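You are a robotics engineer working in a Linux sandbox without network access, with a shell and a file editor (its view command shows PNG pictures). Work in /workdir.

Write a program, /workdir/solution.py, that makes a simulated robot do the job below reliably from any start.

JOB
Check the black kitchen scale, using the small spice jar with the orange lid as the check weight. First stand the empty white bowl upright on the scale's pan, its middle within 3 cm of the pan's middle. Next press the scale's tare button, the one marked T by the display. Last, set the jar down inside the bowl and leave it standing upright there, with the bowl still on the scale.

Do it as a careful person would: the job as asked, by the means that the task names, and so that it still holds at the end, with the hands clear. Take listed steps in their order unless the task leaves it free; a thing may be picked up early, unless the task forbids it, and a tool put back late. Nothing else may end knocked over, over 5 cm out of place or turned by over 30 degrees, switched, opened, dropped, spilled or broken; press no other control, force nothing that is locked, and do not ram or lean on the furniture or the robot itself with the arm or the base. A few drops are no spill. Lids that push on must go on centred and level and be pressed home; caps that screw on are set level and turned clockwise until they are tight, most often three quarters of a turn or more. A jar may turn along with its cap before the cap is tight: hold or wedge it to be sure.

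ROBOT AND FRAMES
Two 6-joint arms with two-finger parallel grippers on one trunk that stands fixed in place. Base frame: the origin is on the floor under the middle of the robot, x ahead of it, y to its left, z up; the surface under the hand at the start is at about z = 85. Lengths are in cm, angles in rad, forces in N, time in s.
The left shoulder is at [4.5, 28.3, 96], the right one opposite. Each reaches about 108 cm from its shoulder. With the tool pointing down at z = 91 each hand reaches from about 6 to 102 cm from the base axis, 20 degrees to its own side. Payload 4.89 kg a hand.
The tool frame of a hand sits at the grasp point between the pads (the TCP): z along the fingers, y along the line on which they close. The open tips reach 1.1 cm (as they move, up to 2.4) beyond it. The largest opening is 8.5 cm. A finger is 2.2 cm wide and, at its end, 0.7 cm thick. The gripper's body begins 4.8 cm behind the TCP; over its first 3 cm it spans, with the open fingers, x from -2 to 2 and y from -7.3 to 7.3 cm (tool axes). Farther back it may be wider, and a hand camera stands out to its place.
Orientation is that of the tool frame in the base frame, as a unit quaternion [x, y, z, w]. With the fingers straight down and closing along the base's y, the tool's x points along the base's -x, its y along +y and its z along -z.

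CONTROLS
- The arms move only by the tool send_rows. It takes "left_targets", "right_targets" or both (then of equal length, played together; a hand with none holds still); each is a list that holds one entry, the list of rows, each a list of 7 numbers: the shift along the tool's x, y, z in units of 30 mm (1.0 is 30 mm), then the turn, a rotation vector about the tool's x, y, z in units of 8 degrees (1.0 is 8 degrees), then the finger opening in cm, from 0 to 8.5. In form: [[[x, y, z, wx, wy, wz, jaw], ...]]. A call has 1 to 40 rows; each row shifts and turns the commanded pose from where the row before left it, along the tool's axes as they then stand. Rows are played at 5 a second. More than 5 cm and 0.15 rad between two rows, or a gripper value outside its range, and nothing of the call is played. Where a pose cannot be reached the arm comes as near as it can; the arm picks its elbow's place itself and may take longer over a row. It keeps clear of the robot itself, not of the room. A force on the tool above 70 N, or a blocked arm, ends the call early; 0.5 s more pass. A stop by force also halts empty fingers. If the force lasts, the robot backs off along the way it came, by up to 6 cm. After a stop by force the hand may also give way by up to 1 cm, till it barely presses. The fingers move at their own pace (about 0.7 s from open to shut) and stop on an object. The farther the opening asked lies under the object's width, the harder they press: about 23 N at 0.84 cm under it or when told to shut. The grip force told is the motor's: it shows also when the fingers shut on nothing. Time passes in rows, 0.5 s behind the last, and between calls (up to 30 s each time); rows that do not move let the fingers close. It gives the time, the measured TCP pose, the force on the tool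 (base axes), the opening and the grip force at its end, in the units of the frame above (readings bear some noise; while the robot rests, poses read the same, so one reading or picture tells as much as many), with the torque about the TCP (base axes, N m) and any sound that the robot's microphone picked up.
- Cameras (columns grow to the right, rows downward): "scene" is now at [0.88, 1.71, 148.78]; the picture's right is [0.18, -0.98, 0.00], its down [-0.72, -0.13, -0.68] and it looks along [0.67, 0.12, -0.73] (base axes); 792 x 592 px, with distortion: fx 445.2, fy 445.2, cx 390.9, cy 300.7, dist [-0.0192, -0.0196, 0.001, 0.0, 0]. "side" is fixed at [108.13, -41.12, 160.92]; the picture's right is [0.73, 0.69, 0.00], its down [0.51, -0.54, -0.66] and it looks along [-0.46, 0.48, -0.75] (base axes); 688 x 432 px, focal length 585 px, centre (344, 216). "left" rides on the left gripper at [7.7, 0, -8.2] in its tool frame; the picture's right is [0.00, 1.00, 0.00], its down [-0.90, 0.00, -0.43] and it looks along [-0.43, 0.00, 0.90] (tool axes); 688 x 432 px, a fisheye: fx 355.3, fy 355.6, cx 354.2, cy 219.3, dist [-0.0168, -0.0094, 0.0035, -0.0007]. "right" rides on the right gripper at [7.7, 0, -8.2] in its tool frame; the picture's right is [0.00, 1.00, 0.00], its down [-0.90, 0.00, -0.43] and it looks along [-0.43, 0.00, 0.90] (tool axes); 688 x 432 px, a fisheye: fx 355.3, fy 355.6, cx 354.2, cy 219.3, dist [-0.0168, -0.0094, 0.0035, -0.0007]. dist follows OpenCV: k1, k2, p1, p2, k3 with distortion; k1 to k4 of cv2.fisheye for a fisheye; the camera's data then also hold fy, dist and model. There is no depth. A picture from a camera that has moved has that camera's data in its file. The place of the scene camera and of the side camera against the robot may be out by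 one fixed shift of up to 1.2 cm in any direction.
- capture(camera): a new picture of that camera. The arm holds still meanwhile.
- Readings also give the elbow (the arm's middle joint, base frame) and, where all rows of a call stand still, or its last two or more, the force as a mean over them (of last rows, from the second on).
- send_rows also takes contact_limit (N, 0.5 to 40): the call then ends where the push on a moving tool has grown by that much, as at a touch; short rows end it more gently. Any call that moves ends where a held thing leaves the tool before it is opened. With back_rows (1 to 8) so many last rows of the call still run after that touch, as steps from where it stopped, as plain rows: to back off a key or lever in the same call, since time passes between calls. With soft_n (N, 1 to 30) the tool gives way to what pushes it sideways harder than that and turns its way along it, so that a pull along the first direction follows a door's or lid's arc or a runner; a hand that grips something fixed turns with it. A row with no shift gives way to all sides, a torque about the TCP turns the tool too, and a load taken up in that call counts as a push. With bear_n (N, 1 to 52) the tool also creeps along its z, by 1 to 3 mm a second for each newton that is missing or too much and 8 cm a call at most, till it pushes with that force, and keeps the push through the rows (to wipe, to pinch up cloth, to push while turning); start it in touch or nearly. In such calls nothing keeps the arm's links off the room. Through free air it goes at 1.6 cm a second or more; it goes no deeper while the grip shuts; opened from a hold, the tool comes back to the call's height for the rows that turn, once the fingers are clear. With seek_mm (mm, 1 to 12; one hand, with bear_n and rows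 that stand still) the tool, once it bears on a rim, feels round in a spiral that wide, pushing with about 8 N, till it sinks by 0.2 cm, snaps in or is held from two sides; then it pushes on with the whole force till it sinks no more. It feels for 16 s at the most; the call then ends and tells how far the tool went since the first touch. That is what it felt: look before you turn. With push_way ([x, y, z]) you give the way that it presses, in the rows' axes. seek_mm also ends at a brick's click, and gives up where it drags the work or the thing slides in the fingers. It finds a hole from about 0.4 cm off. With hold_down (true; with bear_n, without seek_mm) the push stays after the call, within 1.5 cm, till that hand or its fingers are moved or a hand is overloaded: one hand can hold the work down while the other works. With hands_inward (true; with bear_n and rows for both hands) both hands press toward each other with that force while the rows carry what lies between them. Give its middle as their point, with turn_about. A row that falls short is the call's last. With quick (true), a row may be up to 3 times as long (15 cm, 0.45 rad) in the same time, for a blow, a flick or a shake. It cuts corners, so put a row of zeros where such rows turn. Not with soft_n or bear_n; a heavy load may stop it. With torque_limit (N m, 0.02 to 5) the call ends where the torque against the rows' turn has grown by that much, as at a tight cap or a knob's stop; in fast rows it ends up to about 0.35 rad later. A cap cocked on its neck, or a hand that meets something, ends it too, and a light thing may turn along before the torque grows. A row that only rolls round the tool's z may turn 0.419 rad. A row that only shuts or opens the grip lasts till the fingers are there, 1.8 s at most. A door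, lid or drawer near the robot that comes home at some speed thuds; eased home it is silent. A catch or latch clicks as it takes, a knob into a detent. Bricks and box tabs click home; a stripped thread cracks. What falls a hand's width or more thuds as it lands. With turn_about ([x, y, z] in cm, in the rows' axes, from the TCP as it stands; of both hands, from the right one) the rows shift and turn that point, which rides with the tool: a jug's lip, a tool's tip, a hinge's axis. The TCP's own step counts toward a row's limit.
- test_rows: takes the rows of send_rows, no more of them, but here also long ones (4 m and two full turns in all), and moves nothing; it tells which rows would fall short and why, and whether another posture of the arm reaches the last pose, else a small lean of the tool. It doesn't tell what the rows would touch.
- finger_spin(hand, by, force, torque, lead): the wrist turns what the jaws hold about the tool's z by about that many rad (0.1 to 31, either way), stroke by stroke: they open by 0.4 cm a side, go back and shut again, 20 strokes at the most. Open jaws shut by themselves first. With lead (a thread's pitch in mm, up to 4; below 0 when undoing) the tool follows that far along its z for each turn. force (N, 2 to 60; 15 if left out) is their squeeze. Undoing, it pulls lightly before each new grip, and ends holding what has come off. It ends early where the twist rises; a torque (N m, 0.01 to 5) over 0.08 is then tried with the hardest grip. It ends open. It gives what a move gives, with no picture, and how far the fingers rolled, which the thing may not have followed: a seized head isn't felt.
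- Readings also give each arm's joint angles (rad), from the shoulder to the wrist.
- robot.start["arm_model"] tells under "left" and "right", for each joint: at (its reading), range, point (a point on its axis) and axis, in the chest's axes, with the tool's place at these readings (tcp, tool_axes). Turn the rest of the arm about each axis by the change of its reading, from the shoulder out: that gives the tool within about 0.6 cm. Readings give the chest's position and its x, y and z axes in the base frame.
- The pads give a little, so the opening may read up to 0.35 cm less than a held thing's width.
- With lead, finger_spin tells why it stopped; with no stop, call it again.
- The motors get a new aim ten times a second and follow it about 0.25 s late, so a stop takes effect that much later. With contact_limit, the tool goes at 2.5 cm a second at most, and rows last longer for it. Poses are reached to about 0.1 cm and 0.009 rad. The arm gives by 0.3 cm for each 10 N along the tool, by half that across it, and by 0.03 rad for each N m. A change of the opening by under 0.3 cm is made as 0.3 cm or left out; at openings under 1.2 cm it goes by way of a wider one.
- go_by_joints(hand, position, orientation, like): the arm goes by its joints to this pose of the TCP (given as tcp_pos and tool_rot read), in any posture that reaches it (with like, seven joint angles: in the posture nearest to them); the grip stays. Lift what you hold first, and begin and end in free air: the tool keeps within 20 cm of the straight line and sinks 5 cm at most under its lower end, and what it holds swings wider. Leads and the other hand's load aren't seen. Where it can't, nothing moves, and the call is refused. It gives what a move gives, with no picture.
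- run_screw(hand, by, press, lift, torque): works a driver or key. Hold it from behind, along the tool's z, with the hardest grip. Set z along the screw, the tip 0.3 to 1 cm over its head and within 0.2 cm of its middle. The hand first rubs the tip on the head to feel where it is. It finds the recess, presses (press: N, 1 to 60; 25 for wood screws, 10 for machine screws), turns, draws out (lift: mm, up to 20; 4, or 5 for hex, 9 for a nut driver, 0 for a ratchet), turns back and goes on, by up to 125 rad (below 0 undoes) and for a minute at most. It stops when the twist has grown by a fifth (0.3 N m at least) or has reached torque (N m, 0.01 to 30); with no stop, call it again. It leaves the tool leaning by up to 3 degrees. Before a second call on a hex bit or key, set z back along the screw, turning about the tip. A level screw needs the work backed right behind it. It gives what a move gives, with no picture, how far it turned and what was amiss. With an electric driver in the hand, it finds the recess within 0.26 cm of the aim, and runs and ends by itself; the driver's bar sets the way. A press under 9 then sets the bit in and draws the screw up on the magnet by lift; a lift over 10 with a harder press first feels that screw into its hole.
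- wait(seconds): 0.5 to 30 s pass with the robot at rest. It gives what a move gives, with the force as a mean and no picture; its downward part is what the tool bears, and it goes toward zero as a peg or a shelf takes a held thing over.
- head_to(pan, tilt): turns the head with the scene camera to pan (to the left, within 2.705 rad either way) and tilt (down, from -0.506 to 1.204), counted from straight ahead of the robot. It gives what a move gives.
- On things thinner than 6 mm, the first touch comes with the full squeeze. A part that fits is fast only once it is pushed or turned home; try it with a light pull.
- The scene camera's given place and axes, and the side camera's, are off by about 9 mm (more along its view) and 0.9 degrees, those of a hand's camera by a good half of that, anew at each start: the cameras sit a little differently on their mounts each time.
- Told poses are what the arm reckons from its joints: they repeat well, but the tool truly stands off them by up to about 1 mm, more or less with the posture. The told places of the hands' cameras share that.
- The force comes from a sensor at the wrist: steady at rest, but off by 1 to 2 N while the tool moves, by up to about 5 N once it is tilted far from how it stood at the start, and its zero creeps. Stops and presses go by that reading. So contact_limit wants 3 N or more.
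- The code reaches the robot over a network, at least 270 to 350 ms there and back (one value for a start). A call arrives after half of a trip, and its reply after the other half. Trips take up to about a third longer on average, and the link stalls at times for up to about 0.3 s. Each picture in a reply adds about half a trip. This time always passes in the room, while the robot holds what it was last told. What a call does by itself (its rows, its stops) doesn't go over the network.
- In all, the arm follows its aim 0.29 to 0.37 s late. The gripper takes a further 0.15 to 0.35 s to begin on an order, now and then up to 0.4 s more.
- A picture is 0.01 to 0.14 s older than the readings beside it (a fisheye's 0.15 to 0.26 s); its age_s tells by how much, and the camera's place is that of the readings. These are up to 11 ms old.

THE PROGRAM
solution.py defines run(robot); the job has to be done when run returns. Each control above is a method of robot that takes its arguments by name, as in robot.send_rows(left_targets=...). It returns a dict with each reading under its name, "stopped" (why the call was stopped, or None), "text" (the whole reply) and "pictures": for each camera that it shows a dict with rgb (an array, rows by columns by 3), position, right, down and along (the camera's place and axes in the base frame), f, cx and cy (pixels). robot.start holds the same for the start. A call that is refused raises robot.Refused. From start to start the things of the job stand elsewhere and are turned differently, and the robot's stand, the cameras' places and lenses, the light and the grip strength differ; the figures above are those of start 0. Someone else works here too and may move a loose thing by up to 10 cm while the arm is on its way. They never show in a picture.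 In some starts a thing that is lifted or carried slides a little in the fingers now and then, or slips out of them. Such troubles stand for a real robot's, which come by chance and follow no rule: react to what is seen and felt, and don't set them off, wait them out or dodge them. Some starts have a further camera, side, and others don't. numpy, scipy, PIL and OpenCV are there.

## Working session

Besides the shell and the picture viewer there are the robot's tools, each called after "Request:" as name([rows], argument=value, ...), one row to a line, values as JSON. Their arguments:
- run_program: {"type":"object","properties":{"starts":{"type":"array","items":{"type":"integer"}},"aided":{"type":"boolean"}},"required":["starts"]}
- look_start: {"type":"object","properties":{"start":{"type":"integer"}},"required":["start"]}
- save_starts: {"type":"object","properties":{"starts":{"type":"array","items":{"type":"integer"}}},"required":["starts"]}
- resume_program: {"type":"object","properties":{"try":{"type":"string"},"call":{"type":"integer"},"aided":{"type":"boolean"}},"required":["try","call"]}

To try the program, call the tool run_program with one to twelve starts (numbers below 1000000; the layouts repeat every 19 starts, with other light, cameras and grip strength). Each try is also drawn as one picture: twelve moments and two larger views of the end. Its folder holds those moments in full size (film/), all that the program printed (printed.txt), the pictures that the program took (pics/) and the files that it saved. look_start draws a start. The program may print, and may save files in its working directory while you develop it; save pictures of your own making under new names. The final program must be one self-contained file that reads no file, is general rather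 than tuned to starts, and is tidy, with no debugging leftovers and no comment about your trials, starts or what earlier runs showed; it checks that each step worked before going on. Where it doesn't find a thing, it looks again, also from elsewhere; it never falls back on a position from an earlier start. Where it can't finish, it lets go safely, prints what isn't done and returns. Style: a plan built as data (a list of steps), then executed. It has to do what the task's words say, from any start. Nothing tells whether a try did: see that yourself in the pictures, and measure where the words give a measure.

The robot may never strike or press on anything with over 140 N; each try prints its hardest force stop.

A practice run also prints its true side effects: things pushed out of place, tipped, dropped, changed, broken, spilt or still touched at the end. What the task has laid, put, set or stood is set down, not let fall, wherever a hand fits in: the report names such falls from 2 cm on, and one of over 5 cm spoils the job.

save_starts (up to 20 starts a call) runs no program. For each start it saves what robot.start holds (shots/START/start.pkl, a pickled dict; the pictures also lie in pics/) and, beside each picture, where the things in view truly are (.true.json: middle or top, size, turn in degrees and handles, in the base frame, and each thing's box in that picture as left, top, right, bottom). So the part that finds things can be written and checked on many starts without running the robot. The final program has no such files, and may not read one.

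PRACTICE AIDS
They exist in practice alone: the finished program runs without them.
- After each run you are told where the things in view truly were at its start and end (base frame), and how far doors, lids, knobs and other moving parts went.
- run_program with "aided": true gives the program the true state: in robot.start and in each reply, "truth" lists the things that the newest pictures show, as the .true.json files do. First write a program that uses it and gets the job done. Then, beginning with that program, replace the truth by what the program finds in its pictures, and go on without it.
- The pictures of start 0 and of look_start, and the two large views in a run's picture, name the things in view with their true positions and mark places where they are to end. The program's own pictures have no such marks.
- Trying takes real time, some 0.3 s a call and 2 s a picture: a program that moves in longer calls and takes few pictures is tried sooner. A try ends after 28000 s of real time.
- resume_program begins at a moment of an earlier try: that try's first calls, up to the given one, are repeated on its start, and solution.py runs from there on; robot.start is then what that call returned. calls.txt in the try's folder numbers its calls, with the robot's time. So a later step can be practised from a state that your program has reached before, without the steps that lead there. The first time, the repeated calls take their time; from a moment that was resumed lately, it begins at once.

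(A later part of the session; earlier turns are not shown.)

```bash
cd /workdir; mkdir -p dev; cat > dev/sheet.py <<'E'
import pickle,cv2,numpy as np,json,glob
ims=[]
for s in range(19):
    d=pickle.load(open(f'shots/{s}/start.pkl','rb'))
    im=d['pictures']['scene']['rgb'][:,:,::-1].copy()
    cv2.putText(im,str(s),(10,40),0,1.3,(0,0,255),3)
    ims.append(im)
    print(s,list(d['pictures']),im.shape,d['left_tcp_pos'],d['right_tcp_pos'],d['left_tool_rot'],d['right_tool_rot'],d['head pan, tilt'] if 'head pan, tilt' in d else '')
    seen={}
    for f in glob.glob(f'shots/{s}/pics/*.true.json'):
        t=json.load(open(f))
        t=t if isinstance(t,list) else t.get('things',t)
        for o in t:
            seen[o['name']]=o
    for n,o in seen.items(): print('    ',{k:v for k,v in o.items() if k!='box'})
for k in range(0,19,4):
    g=[cv2.resize(i,(792,592)) for i in ims[k:k+4]]
    while len(g)<4: g.append(np.zeros_like(g[0]))
    cv2.imwrite(f'dev/sheet{k//4}.png',np.vstack([np.hstack(g[:2]),np.hstack(g[2:])]))
E
python3 dev/sheet.py | cut -c1-260
```

```text
0 ['scene', 'right', 'left', 'side'] (592, 792, 3) [60.4, 22.58, 109.71] [61.09, -22.17, 108.18] [0.0, 1.0, 0.0, 0.0] [0.0, 1.0, 0.0, 0.0] [0.178, 0.824]
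     {'name': 'cereal bowl', 'top': [93.1, -0.2, 85.8], 'size': [5.4, 5.4], 'yaw': -50.0}
     {'name': 'kitchen scale pan', 'top': [79.3, 11.4, 86.8], 'size': [14.6, 14.0], 'yaw': -45.0}
     {'name': 'kitchen scale tare button', 'centre': [75.8, 0.2, 86.9], 'handles': [[75.8, 0.2, 87.1]], 'moves': 'slides', 'axis': [0.0, 0.0, -1.0], 'now': -0.0, 'shut_open': [0.0, 0.2]}
     {'name': 'spice jar', 'centre': [49.5, 0.9, 90.0], 'size': [4.3, 4.3, 10.0], 'yaw': -110.0, 'tilt': 0, 'foot_top_z': [85.0, 95.0]}
     {'name': 'apple', 'centre': [70.9, 31.3, 88.3], 'size': [7.5, 7.5, 6.5], 'yaw': -135.0, 'tilt': 0, 'foot_top_z': [85.0, 91.5]}
     {'name': 'lid', 'centre': [49.5, 0.9, 94.4], 'size': [3.9, 3.9, 1.8], 'yaw': -110.0, 'tilt': 0, 'foot_top_z': [93.5, 95.3]}
     {'name': 'kitchen scale', 'centre': [78.0, 10.1, 85.9], 'size': [17.0, 22.0, 1.8], 'yaw': -45.0, 'tilt': 0, 'foot_top_z': [85.0, 86.8]}
     {'name': 'side plate', 'centre': [91.9, -49.5, 92.0], 'size': [20.0, 19.7, 2.0], 'yaw': -135.0, 'tilt': 0, 'foot_top_z': [91.0, 93.0]}
1 ['scene', 'right', 'left', 'side'] (592, 792, 3) [59.62, 29.02, 108.23] [54.48, -26.03, 115.46] [0.0, 1.0, 0.0, 0.0] [0.0, 1.0, 0.0, 0.0] [-0.204, 0.897]
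     {'name': 'cereal bowl', 'top': [73.5, -10.9, 85.8], 'size': [5.4, 5.4], 'yaw': 128.0}
     {'name': 'kitchen scale pan', 'top': [84.2, 16.4, 86.8], 'size': [14.6, 14.0], 'yaw': -45.0}
     {'name': 'kitchen scale tare button', 'centre': [80.8, 5.1, 86.9], 'handles': [[80.8, 5.1, 87.1]], 'moves': 'slides', 'axis': [0.0, 0.0, -1.0], 'now': -0.0, 'shut_open': [0.0, 0.2]}
     {'name': 'spice jar', 'centre': [56.0, 15.9, 90.0], 'size': [4.3, 4.3, 10.0], 'yaw': 138.0, 'tilt': 0, 'foot_top_z': [85.0, 95.0]}
     {'name': 'lid', 'centre': [56.0, 15.9, 94.4], 'size': [3.9, 3.9, 1.8], 'yaw': 138.0, 'tilt': 0, 'foot_top_z': [93.5, 95.3]}
     {'name': 'apple', 'centre': [75.9, 36.3, 88.3], 'size': [7.5, 7.5, 6.5], 'yaw': -135.0, 'tilt': 0, 'foot_top_z': [85.0, 91.5]}
     {'name': 'kitchen scale', 'centre': [82.9, 15.1, 85.9], 'size': [17.0, 22.0, 1.8], 'yaw': -45.0, 'tilt': 0, 'foot_top_z': [85.0, 86.8]}
2 ['scene', 'right', 'left', 'side'] (592, 792, 3) [42.35, 46.3, 107.59] [55.88, 4.02, 108.88] [0.001, 1.0, 0.0, 0.0] [0.0, 1.0, 0.0, 0.001] [0.426, 0.714]
     {'name': 'cereal bowl', 'top': [72.6, 47.0, 85.8], 'size': [5.4, 5.4], 'yaw': 98.0}
     {'name': 'kitchen scale pan', 'top': [53.0, 48.3, 86.8], 'size': [14.6, 14.0], 'yaw': 0.0}
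     {'name': 'kitchen scale tare button', 'centre': [58.5, 37.9, 86.9], 'handles': [[58.5, 37.9, 87.1]], 'moves': 'slides', 'axis': [0.0, 0.0, -1.0], 'now': -0.0, 'shut_open': [0.0, 0.2]}
     {'name': 'spice jar', 'centre': [34.0, 42.1, 90.0], 'size': [4.3, 4.3, 10.0], 'yaw': -96.0, 'tilt': 0, 'foot_top_z': [85.0, 95.0]}
     {'name': 'lid', 'centre': [34.0, 42.1, 94.4], 'size': [3.9, 3.9, 1.8], 'yaw': -96.0, 'tilt': 0, 'foot_top_z': [93.5, 95.3]}
     {'name': 'apple', 'centre': [33.0, 56.5, 88.3], 'size': [7.5, 7.5, 6.5], 'yaw': -90.0, 'tilt': 0, 'foot_top_z': [85.0, 91.5]}
     {'name': 'kitchen scale', 'centre': [53.0, 46.5, 85.9], 'size': [17.0, 22.0, 1.8], 'yaw': 0.0, 'tilt': 0, 'foot_top_z': [85.0, 86.8]}
3 ['scene', 'right', 'left', 'side'] (592, 792, 3) [57.43, 33.9, 115.87] [53.47, -16.79, 117.01] [0.001, 1.0, 0.001, 0.001] [0.0, 1.0, 0.0, 0.0] [0.098, 0.75]
     {'name': 'cereal bowl', 'top': [69.9, -10.0, 85.8], 'size': [5.4, 5.4], 'yaw': -143.0}
     {'name': 'kitchen scale pan', 'top': [80.5, 12.6, 86.8], 'size': [14.6, 14.0], 'yaw': -45.0}
     {'name': 'kitchen scale tare button', 'centre': [77.0, 1.3, 86.9], 'handles': [[77.0, 1.3, 87.1]], 'moves': 'slides', 'axis': [0.0, 0.0, -1.0], 'now': -0.0, 'shut_open': [0.0, 0.2]}
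     {'name': 'spice jar', 'centre': [57.5, 24.8, 90.0], 'size': [4.3, 4.3, 10.0], 'yaw': 148.0, 'tilt': 0, 'foot_top_z': [85.0, 95.0]}
     {'name': 'lid', 'centre': [57.5, 24.8, 94.4], 'size': [3.9, 3.9, 1.8], 'yaw': 148.0, 'tilt': 0, 'foot_top_z': [93.5, 95.3]}
     {'name': 'apple', 'centre': [72.1, 32.5, 88.3], 'size': [7.5, 7.5, 6.5], 'yaw': -135.0, 'tilt': 0, 'foot_top_z': [85.0, 91.5]}
     {'name': 'kitchen scale', 'centre': [79.2, 11.3, 85.9], 'size': [17.0, 22.0, 1.8], 'yaw': -45.0, 'tilt': 0, 'foot_top_z': [85.0, 86.8]}
4 ['scene', 'right', 'left', 'side'] (592, 792, 3) [64.41, 42.24, 110.79] [52.54, -19.53, 112.87] [0.0, 1.0, 0.0, 0.0] [0.0, 1.0, 0.0, 0.0] [0.271, 0.782]
     {'name': 'cereal bowl', 'top': [73.0, -6.9, 85.8], 'size': [5.4, 5.4], 'yaw': -54.0}
     {'name': 'kitchen scale pan', 'top': [85.8, 18.0, 86.8], 'size': [14.6, 14.0], 'yaw': -45.0}
     {'name': 'kitchen scale tare button', 'centre': [82.4, 6.7, 86.9], 'handles': [[82.4, 6.7, 87.1]], 'moves': 'slides', 'axis': [0.0, 0.0, -1.0], 'now': -0.0, 'shut_open': [0.0, 0.2]}
     {'name': 'spice jar', 'centre': [72.9, 28.5, 90.0], 'size': [4.3, 4.3, 10.0], 'yaw': 19.0, 'tilt': 0, 'foot_top_z': [85.0, 95.0]}
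     {'name': 'lid', 'centre': [72.9, 28.5, 94.4], 'size': [3.9, 3.9, 1.8], 'yaw': 19.0, 'tilt': 0, 'foot_top_z': [93.5, 95.3]}
     {'name': 'apple', 'centre': [77.5, 37.9, 88.3], 'size': [7.5, 7.5, 6.5], 'yaw': -135.0, 'tilt': 0, 'foot_top_z': [85.0, 91.5]}
     {'name': 'kitchen scale', 'centre': [84.6, 16.7, 85.9], 'size': [17.0, 22.0, 1.8], 'yaw': -45.0, 'tilt': 0, 'foot_top_z': [85.0, 86.8]}
5 ['scene', 'right', 'left', 'side'] (592, 792, 3) [50.66, 23.94, 117.3] [65.51, -28.86, 110.43] [0.0, 1.0, 0.0, 0.0] [0.0, 1.0, 0.0, 0.0] [0.171, 0.686]
     {'name': 'cereal bowl', 'top': [89.4, -5.9, 85.8], 'size': [5.4, 5.4], 'yaw': -24.0}
     {'name': 'kitchen scale pan', 'top': [77.5, 9.6, 86.8], 'size': [14.6, 14.0], 'yaw': -45.0}
     {'name': 'kitchen scale tare button', 'centre': [74.0, -1.6, 86.9], 'handles': [[74.0, -1.6, 87.1]], 'moves': 'slides', 'axis': [0.0, 0.0, -1.0], 'now': -0.0, 'shut_open': [0.0, 0.2]}
     {'name': 'spice jar', 'centre': [58.7, -3.1, 90.0], 'size': [4.3, 4.3, 10.0], 'yaw': -171.0, 'tilt': 0, 'foot_top_z': [85.0, 95.0]}
     {'name': 'lid', 'centre': [58.7, -3.1, 94.4], 'size': [3.9, 3.9, 1.8], 'yaw': -171.0, 'tilt': 0, 'foot_top_z': [93.5, 95.3]}
     {'name': 'apple', 'centre': [69.2, 29.6, 88.3], 'size': [7.5, 7.5, 6.5], 'yaw': -135.0, 'tilt': 0, 'foot_top_z': [85.0, 91.5]}
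     {'name': 'side plate', 'centre': [95.5, -46.0, 92.0], 'size': [20.0, 19.7, 2.0], 'yaw': -135.0, 'tilt': 0, 'foot_top_z': [91.0, 93.0]}
     {'name': 'kitchen scale', 'centre': [76.2, 8.3, 85.9], 'size': [17.0, 22.0, 1.8], 'yaw': -45.0, 'tilt': 0, 'foot_top_z': [85.0, 86.8]}
6 ['scene', 'right', 'left', 'side'] (592, 792, 3) [54.12, 14.62, 115.62] [48.79, -27.54, 117.2] [0.0, 1.0, 0.0, 0.0] [-0.001, 1.0, -0.001, 0.001] [-0.236, 0.848]
     {'name': 'cereal bowl', 'top': [75.7, -23.3, 85.8], 'size': [5.4, 5.4], 'yaw': -135.0}
     {'name': 'kitchen scale pan', 'top': [69.9, -3.7, 86.8], 'size': [14.6, 14.0], 'yaw': -45.0}
     {'name': 'kitchen scale tare button', 'centre': [66.4, -14.9, 86.9], 'handles': [[66.4, -14.9, 87.1]], 'moves': 'slides', 'axis': [0.0, 0.0, -1.0], 'now': -0.0, 'shut_open': [0.0, 0.2]}
     {'name': 'spice jar', 'centre': [43.8, 3.3, 90.0], 'size': [4.3, 4.3, 10.0], 'yaw': -7.0, 'tilt': 0, 'foot_top_z': [85.0, 95.0]}
     {'name': 'lid', 'centre': [43.8, 3.3, 94.4], 'size': [3.9, 3.9, 1.8], 'yaw': -7.0, 'tilt': 0, 'foot_top_z': [93.5, 95.3]}
     {'name': 'apple', 'centre': [61.5, 16.3, 88.3], 'size': [7.5, 7.5, 6.5], 'yaw': -135.0, 'tilt': 0, 'foot_top_z': [85.0, 91.5]}
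     {'name': 'kitchen scale', 'centre': [68.6, -4.9, 85.9], 'size': [17.0, 22.0, 1.8], 'yaw': -45.0, 'tilt': 0, 'foot_top_z': [85.0, 86.8]}
7 ['scene', 'right', 'left', 'side'] (592, 792, 3) [51.66, 21.74, 113.99] [52.4, -19.82, 114.41] [0.0, 1.0, 0.0, 0.0] [0.0, 1.0, 0.0, 0.0] [-0.017, 0.815]
     {'name': 'cereal bowl', 'top': [85.7, -10.7, 85.8], 'size': [5.4, 5.4], 'yaw': 165.0}
     {'name': 'kitchen scale pan', 'top': [72.8, 4.9, 86.8], 'size': [14.6, 14.0], 'yaw': -45.0}
     {'name': 'kitchen scale tare button', 'centre': [69.3, -6.4, 86.9], 'handles': [[69.3, -6.4, 87.1]], 'moves': 'slides', 'axis': [0.0, 0.0, -1.0], 'now': -0.0, 'shut_open': [0.0, 0.2]}
     {'name': 'spice jar', 'centre': [56.3, 13.7, 90.0], 'size': [4.3, 4.3, 10.0], 'yaw': 150.0, 'tilt': 0, 'foot_top_z': [85.0, 95.0]}
     {'name': 'lid', 'centre': [56.3, 13.7, 94.4], 'size': [3.9, 3.9, 1.8], 'yaw': 150.0, 'tilt': 0, 'foot_top_z': [93.5, 95.3]}
     {'name': 'apple', 'centre': [64.4, 24.8, 88.3], 'size': [7.5, 7.5, 6.5], 'yaw': -135.0, 'tilt': 0, 'foot_top_z': [85.0, 91.5]}
     {'name': 'kitchen scale', 'centre': [71.5, 3.6, 85.9], 'size': [17.0, 22.0, 1.8], 'yaw': -45.0, 'tilt': 0, 'foot_top_z': [85.0, 86.8]}
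8 ['scene', 'right', 'left', 'side'] (592, 792, 3) [53.37, 17.09, 110.62] [50.5, -24.34, 110.36] [0.0, 1.0, -0.001, -0.001] [0.0, 1.0, 0.0, 0.001] [-0.237, 0.873]
     {'name': 'cereal bowl', 'top': [79.1, -18.4, 85.8], 'size': [5.4, 5.4], 'yaw': -137.0}
     {'name': 'kitchen scale pan', 'top': [75.6, 7.7, 86.8], 'size': [14.6, 14.0], 'yaw': -45.0}
     {'name': 'kitchen scale tare button', 'centre': [72.1, -3.5, 86.9], 'handles': [[72.1, -3.5, 87.1]], 'moves': 'slides', 'axis': [0.0, 0.0, -1.0], 'now': -0.0, 'shut_open': [0.0, 0.2]}
     {'name': 'spice jar', 'centre': [53.8, 19.6, 90.0], 'size': [4.3, 4.3, 10.0], 'yaw': 45.0, 'tilt': 0, 'foot_top_z': [85.0, 95.0]}
     {'name': 'lid', 'centre': [53.8, 19.6, 94.4], 'size': [3.9, 3.9, 1.8], 'yaw': 45.0, 'tilt': 0, 'foot_top_z': [93.5, 95.3]}
     {'name': 'apple', 'centre': [67.2, 27.6, 88.3], 'size': [7.5, 7.5, 6.5], 'yaw': -135.0, 'tilt': 0, 'foot_top_z': [85.0, 91.5]}
     {'name': 'kitchen scale', 'centre': [74.3, 6.4, 85.9], 'size': [17.0, 22.0, 1.8], 'yaw': -45.0, 'tilt': 0, 'foot_top_z': [85.0, 86.8]}
9 ['scene', 'right', 'left', 'side'] (592, 792, 3) [49.78, 25.77, 110.18] [63.69, -32.32, 112.79] [0.0, 1.0, 0.0, 0.0] [0.0, 1.0, 0.0, 0.0] [-0.014, 0.7]
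     {'name': 'cereal bowl', 'top': [92.1, -5.0, 85.8], 'size': [5.4, 5.4], 'yaw': 25.0}
     {'name': 'kitchen scale pan', 'top': [75.4, 7.6, 86.8], 'size': [14.6, 14.0], 'yaw': -45.0}
     {'name': 'kitchen scale tare button', 'centre': [72.0, -3.7, 86.9], 'handles': [[72.0, -3.7, 87.1]], 'moves': 'slides', 'axis': [0.0, 0.0, -1.0], 'now': -0.0, 'shut_open': [0.0, 0.2]}
     {'name': 'spice jar', 'centre': [52.0, 6.1, 90.0], 'size': [4.3, 4.3, 10.0], 'yaw': 46.0, 'tilt': 0, 'foot_top_z': [85.0, 95.0]}
     {'name': 'lid', 'centre': [52.0, 6.1, 94.4], 'size': [3.9, 3.9, 1.8], 'yaw': 46.0, 'tilt': 0, 'foot_top_z': [93.5, 95.3]}
     {'name': 'apple', 'centre': [67.1, 27.5, 88.3], 'size': [7.5, 7.5, 6.5], 'yaw': -135.0, 'tilt': 0, 'foot_top_z': [85.0, 91.5]}
     {'name': 'side plate', 'centre': [91.9, -49.5, 92.0], 'size': [20.0, 19.7, 2.0], 'yaw': -135.0, 'tilt': 0, 'foot_top_z': [91.0, 93.0]}
     {'name': 'kitchen scale', 'centre': [74.2, 6.3, 85.9], 'size': [17.0, 22.0, 1.8], 'yaw': -45.0, 'tilt': 0, 'foot_top_z': [85.0, 86.8]}
10 ['scene', 'right', 'left', 'side'] (592, 792, 3) [53.6, 16.27, 107.98] [61.94, -26.92, 110.36] [0.0, 1.0, 0.0, 0.0] [0.0, 1.0, 0.0, 0.0] [-0.192, 0.897]
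     {'name': 'cereal bowl', 'top': [78.4, -17.9, 85.8], 'size': [5.4, 5.4], 'yaw': 140.0}
     {'name': 'kitchen scale pan', 'top': [69.7, 1.9, 86.8], 'size': [14.6, 14.0], 'yaw': -45.0}
     {'name': 'kitchen scale tare button', 'centre': [66.3, -9.4, 86.9], 'handles': [[66.3, -9.4, 87.1]], 'moves': 'slides', 'axis': [0.0, 0.0, -1.0], 'now': -0.0, 'shut_open': [0.0, 0.2]}
     {'name': 'spice jar', 'centre': [58.1, 8.7, 90.0], 'size': [4.3, 4.3, 10.0], 'yaw': 175.0, 'tilt': 0, 'foot_top_z': [85.0, 95.0]}
     {'name': 'lid', 'centre': [58.1, 8.7, 94.4], 'size': [3.9, 3.9, 1.8], 'yaw': 175.0, 'tilt': 0, 'foot_top_z': [93.5, 95.3]}
     {'name': 'apple', 'centre': [61.4, 21.8, 88.3], 'size': [7.5, 7.5, 6.5], 'yaw': -135.0, 'tilt': 0, 'foot_top_z': [85.0, 91.5]}
     {'name': 'kitchen scale', 'centre': [68.4, 0.6, 85.9], 'size': [17.0, 22.0, 1.8], 'yaw': -45.0, 'tilt': 0, 'foot_top_z': [85.0, 86.8]}
     {'name': 'side plate', 'centre': [91.9, -49.5, 92.0], 'size': [20.0, 19.7, 2.0], 'yaw': -135.0, 'tilt': 0, 'foot_top_z': [91.0, 93.0]}
11 ['scene', 'right', 'left', 'side'] (592, 792, 3) [52.88, 18.67, 111.83] [56.75, -25.25, 110.5] [0.0, 1.0, 0.0, 0.0] [0.0, 1.0, 0.0, 0.0] [-0.028, 0.627]
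     {'name': 'cereal bowl', 'top': [79.2, -19.8, 85.8], 'size': [5.4, 5.4], 'yaw': -135.0}
     {'name': 'kitchen scale pan', 'top': [73.4, -0.1, 86.8], 'size': [14.6, 14.0], 'yaw': -45.0}
     {'name': 'kitchen scale tare button', 'centre': [69.9, -11.4, 86.9], 'handles': [[69.9, -11.4, 87.1]], 'moves': 'slides', 'axis': [0.0, 0.0, -1.0], 'now': -0.0, 'shut_open': [0.0, 0.2]}
     {'name': 'spice jar', 'centre': [62.3, 8.7, 90.0], 'size': [4.3, 4.3, 10.0], 'yaw': 166.0, 'tilt': 0, 'foot_top_z': [85.0, 95.0]}
     {'name': 'lid', 'centre': [62.3, 8.7, 94.4], 'size': [3.9, 3.9, 1.8], 'yaw': 166.0, 'tilt': 0, 'foot_top_z': [93.5, 95.3]}
     {'name': 'apple', 'centre': [65.1, 19.8, 88.3], 'size': [7.5, 7.5, 6.5], 'yaw': -135.0, 'tilt': 0, 'foot_top_z': [85.0, 91.5]}
     {'name': 'kitchen scale', 'centre': [72.1, -1.4, 85.9], 'size': [17.0, 22.0, 1.8], 'yaw': -45.0, 'tilt': 0, 'foot_top_z': [85.0, 86.8]}
12 ['scene', 'right', 'left', 'side'] (592, 792, 3) [34.09, 48.63, 113.88] [47.3, 3.92, 113.96] [0.0, 1.0, 0.001, 0.0] [0.0, 1.0, 0.0, 0.0] [0.744, 0.597]
     {'name': 'cereal bowl', 'top': [72.3, 39.4, 85.8], 'size': [5.4, 5.4], 'yaw': -2.0}
     {'name': 'kitchen scale pan', 'top': [53.0, 62.6, 86.8], 'size': [14.6, 14.0], 'yaw': 0.0}
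     {'name': 'kitchen scale tare button', 'centre': [58.5, 52.2, 86.9], 'handles': [[58.5, 52.2, 87.1]], 'moves': 'slides', 'axis': [0.0, 0.0, -1.0], 'now': -0.0, 'shut_open': [0.0, 0.2]}
     {'name': 'spice jar', 'centre': [44.6, 44.2, 90.0], 'size': [4.3, 4.3, 10.0], 'yaw': -153.0, 'tilt': 0, 'foot_top_z': [85.0, 95.0]}
     {'name': 'lid', 'centre': [44.6, 44.2, 94.4], 'size': [3.9, 3.9, 1.8], 'yaw': -153.0, 'tilt': 0, 'foot_top_z': [93.5, 95.3]}
     {'name': 'apple', 'centre': [33.0, 70.8, 88.3], 'size': [7.5, 7.5, 6.5], 'yaw': -90.0, 'tilt': 0, 'foot_top_z': [85.0, 91.5]}
     {'name': 'kitchen scale', 'centre': [53.0, 60.8, 85.9], 'size': [17.0, 22.0, 1.8], 'yaw': 0.0, 'tilt': 0, 'foot_top_z': [85.0, 86.8]}
13 ['scene', 'right', 'left', 'side'] (592, 792, 3) [50.78, 23.71, 113.35] [52.57, -19.56, 115.51] [0.001, 1.0, -0.001, 0.001] [0.001, 1.0, -0.001, 0.0] [0.01, 0.677]
     {'name': 'cereal bowl', 'centre': [93.0, -3.7, 88.4], 'size': [15.0, 14.8, 6.8], 'yaw': -20.0, 'tilt': 0, 'foot_top_z': [85.0, 91.8]}
     {'name': 'kitchen scale pan', 'top': [76.5, 8.6, 86.8], 'size': [14.6, 14.0], 'yaw': -45.0}
     {'name': 'kitchen scale tare button', 'centre': [73.0, -2.6, 86.9], 'handles': [[73.0, -2.6, 87.1]], 'moves': 'slides', 'axis': [0.0, 0.0, -1.0], 'now': -0.0, 'shut_open': [0.0, 0.2]}
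     {'name': 'spice jar', 'centre': [58.1, -9.5, 90.0], 'size': [4.3, 4.3, 10.0], 'yaw': 177.0, 'tilt': 0, 'foot_top_z': [85.0, 95.0]}
     {'name': 'lid', 'centre': [58.1, -9.5, 94.4], 'size': [3.9, 3.9, 1.8], 'yaw': 177.0, 'tilt': 0, 'foot_top_z': [93.5, 95.3]}
     {'name': 'apple', 'centre': [68.2, 28.6, 88.3], 'size': [7.5, 7.5, 6.5], 'yaw': -135.0, 'tilt': 0, 'foot_top_z': [85.0, 91.5]}
     {'name': 'kitchen scale', 'centre': [75.2, 7.4, 85.9], 'size': [17.0, 22.0, 1.8], 'yaw': -45.0, 'tilt': 0, 'foot_top_z': [85.0, 86.8]}
14 ['scene', 'right', 'left', 'side'] (592, 792, 3) [37.75, 58.31, 116.66] [47.45, 0.65, 114.34] [0.001, 1.0, 0.001, 0.001] [0.0, 1.0, 0.0, 0.0] [0.745, 0.892]
     {'name': 'cereal bowl', 'top': [72.4, 58.0, 85.8], 'size': [5.4, 5.4], 'yaw': 88.0}
     {'name': 'kitchen scale pan', 'top': [53.0, 57.8, 86.8], 'size': [14.6, 14.0], 'yaw': 0.0}
     {'name': 'kitchen scale tare button', 'centre': [58.5, 47.4, 86.9], 'handles': [[58.5, 47.4, 87.1]], 'moves': 'slides', 'axis': [0.0, 0.0, -1.0], 'now': -0.0, 'shut_open': [0.0, 0.2]}
     {'name': 'spice jar', 'centre': [42.2, 40.4, 90.0], 'size': [4.3, 4.3, 10.0], 'yaw': 147.0, 'tilt': 0, 'foot_top_z': [85.0, 95.0]}
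     {'name': 'lid', 'centre': [42.2, 40.4, 94.4], 'size': [3.9, 3.9, 1.8], 'yaw': 147.0, 'tilt': 0, 'foot_top_z': [93.5, 95.3]}
     {'name': 'apple', 'centre': [33.0, 66.0, 88.3], 'size': [7.5, 7.5, 6.5], 'yaw': -90.0, 'tilt': 0, 'foot_top_z': [85.0, 91.5]}
     {'name': 'kitchen scale', 'centre': [53.0, 56.0, 85.9], 'size': [17.0, 22.0, 1.8], 'yaw': 0.0, 'tilt': 0, 'foot_top_z': [85.0, 86.8]}
15 ['scene', 'right', 'left', 'side'] (592, 792, 3) [54.2, 14.26, 114.45] [51.16, -22.89, 108.41] [-0.002, 1.0, 0.0, -0.001] [0.0, 1.0, 0.0, 0.0] [-0.18, 0.703]
     {'name': 'cereal bowl', 'top': [78.4, -19.0, 85.8], 'size': [5.4, 5.4], 'yaw': -135.0}
     {'name': 'kitchen scale pan', 'top': [72.6, 0.6, 86.8], 'size': [14.6, 14.0], 'yaw': -45.0}
     {'name': 'kitchen scale tare button', 'centre': [69.2, -10.6, 86.9], 'handles': [[69.2, -10.6, 87.1]], 'moves': 'slides', 'axis': [0.0, 0.0, -1.0], 'now': -0.0, 'shut_open': [0.0, 0.2]}
     {'name': 'spice jar', 'centre': [53.9, 10.0, 90.0], 'size': [4.3, 4.3, 10.0], 'yaw': 145.0, 'tilt': 0, 'foot_top_z': [85.0, 95.0]}
     {'name': 'lid', 'centre': [53.9, 10.0, 94.4], 'size': [3.9, 3.9, 1.8], 'yaw': 145.0, 'tilt': 0, 'foot_top_z': [93.5, 95.3]}
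     {'name': 'apple', 'centre': [64.3, 20.6, 88.3], 'size': [7.5, 7.5, 6.5], 'yaw': -135.0, 'tilt': 0, 'foot_top_z': [85.0, 91.5]}
     {'name': 'kitchen scale', 'centre': [71.3, -0.6, 85.9], 'size': [17.0, 22.0, 1.8], 'yaw': -45.0, 'tilt': 0, 'foot_top_z': [85.0, 86.8]}
16 ['scene', 'right', 'left', 'side'] (592, 792, 3) [41.9, 47.05, 111.62] [46.96, 6.53, 109.71] [0.001, 1.0, 0.0, 0.0] [0.0, 1.0, 0.0, 0.0] [0.881, 0.794]
     {'name': 'cereal bowl', 'top': [73.5, 54.5, 85.8], 'size': [5.4, 5.4], 'yaw': 0.0}
     {'name': 'kitchen scale pan', 'top': [53.0, 55.8, 86.8], 'size': [14.6, 14.0], 'yaw': 0.0}
     {'name': 'kitchen scale tare button', 'centre': [58.5, 45.4, 86.9], 'handles': [[58.5, 45.4, 87.1]], 'moves': 'slides', 'axis': [0.0, 0.0, -1.0], 'now': -0.0, 'shut_open': [0.0, 0.2]}
     {'name': 'spice jar', 'centre': [34.1, 47.3, 90.0], 'size': [4.3, 4.3, 10.0], 'yaw': -163.0, 'tilt': 0, 'foot_top_z': [85.0, 95.0]}
     {'name': 'lid', 'centre': [34.1, 47.3, 94.4], 'size': [3.9, 3.9, 1.8], 'yaw': -163.0, 'tilt': 0, 'foot_top_z': [93.5, 95.3]}
     {'name': 'kitchen scale', 'centre': [53.0, 54.0, 85.9], 'size': [17.0, 22.0, 1.8], 'yaw': 0.0, 'tilt': 0, 'foot_top_z': [85.0, 86.8]}
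     {'name': 'apple', 'centre': [33.0, 64.0, 88.3], 'size': [7.5, 7.5, 6.5], 'yaw': -90.0, 'tilt': 0, 'foot_top_z': [85.0, 91.5]}
17 ['scene', 'right', 'left', 'side'] (592, 792, 3) [51.82, 21.35, 107.28] [52.87, -18.67, 114.73] [0.0, 1.0, 0.0, 0.0] [0.0, 1.0, 0.0, 0.0] [0.101, 0.592]
     {'name': 'cereal bowl', 'top': [65.1, -4.9, 85.8], 'size': [5.4, 5.4], 'yaw': 46.0}
     {'name': 'kitchen scale pan', 'top': [82.5, 14.6, 86.8], 'size': [14.6, 14.0], 'yaw': -45.0}
     {'name': 'kitchen scale tare button', 'centre': [79.1, 3.4, 86.9], 'handles': [[79.1, 3.4, 87.1]], 'moves': 'slides', 'axis': [0.0, 0.0, -1.0], 'now': -0.0, 'shut_open': [0.0, 0.2]}
     {'name': 'spice jar', 'centre': [53.5, 1.1, 90.0], 'size': [4.3, 4.3, 10.0], 'yaw': -166.0, 'tilt': 0, 'foot_top_z': [85.0, 95.0]}
     {'name': 'lid', 'centre': [53.5, 1.1, 94.4], 'size': [3.9, 3.9, 1.8], 'yaw': -166.0, 'tilt': 0, 'foot_top_z': [93.5, 95.3]}
     {'name': 'apple', 'centre': [74.2, 34.6, 88.3], 'size': [7.5, 7.5, 6.5], 'yaw': -135.0, 'tilt': 0, 'foot_top_z': [85.0, 91.5]}
     {'name': 'kitchen scale', 'centre': [81.2, 13.4, 85.9], 'size': [17.0, 22.0, 1.8], 'yaw': -45.0, 'tilt': 0, 'foot_top_z': [85.0, 86.8]}
18 ['scene', 'right', 'left', 'side'] (592, 792, 3) [51.54, 22.05, 117.03] [53.02, -18.37, 114.16] [0.001, 1.0, -0.001, 0.0] [0.0, 1.0, 0.001, 0.001] [0.012, 0.613]
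     {'name': 'cereal bowl', 'top': [84.1, -9.2, 85.8], 'size': [5.4, 5.4], 'yaw': -135.0}
     {'name': 'kitchen scale pan', 'top': [78.3, 10.5, 86.8], 'size': [14.6, 14.0], 'yaw': -45.0}
     {'name': 'kitchen scale tare button', 'centre': [74.9, -0.8, 86.9], 'handles': [[74.9, -0.8, 87.1]], 'moves': 'slides', 'axis': [0.0, 0.0, -1.0], 'now': -0.0, 'shut_open': [0.0, 0.2]}
     {'name': 'spice jar', 'centre': [66.0, -4.1, 90.0], 'size': [4.3, 4.3, 10.0], 'yaw': 151.0, 'tilt': 0, 'foot_top_z': [85.0, 95.0]}
     {'name': 'lid', 'centre': [66.0, -4.1, 94.4], 'size': [3.9, 3.9, 1.8], 'yaw': 151.0, 'tilt': 0, 'foot_top_z': [93.5, 95.3]}
     {'name': 'apple', 'centre': [70.0, 30.4, 88.3], 'size': [7.5, 7.5, 6.5], 'yaw': -135.0, 'tilt': 0, 'foot_top_z': [85.0, 91.5]}
     {'name': 'kitchen scale', 'centre': [77.1, 9.2, 85.9], 'size': [17.0, 22.0, 1.8], 'yaw': -45.0, 'tilt': 0, 'foot_top_z': [85.0, 86.8]}
```

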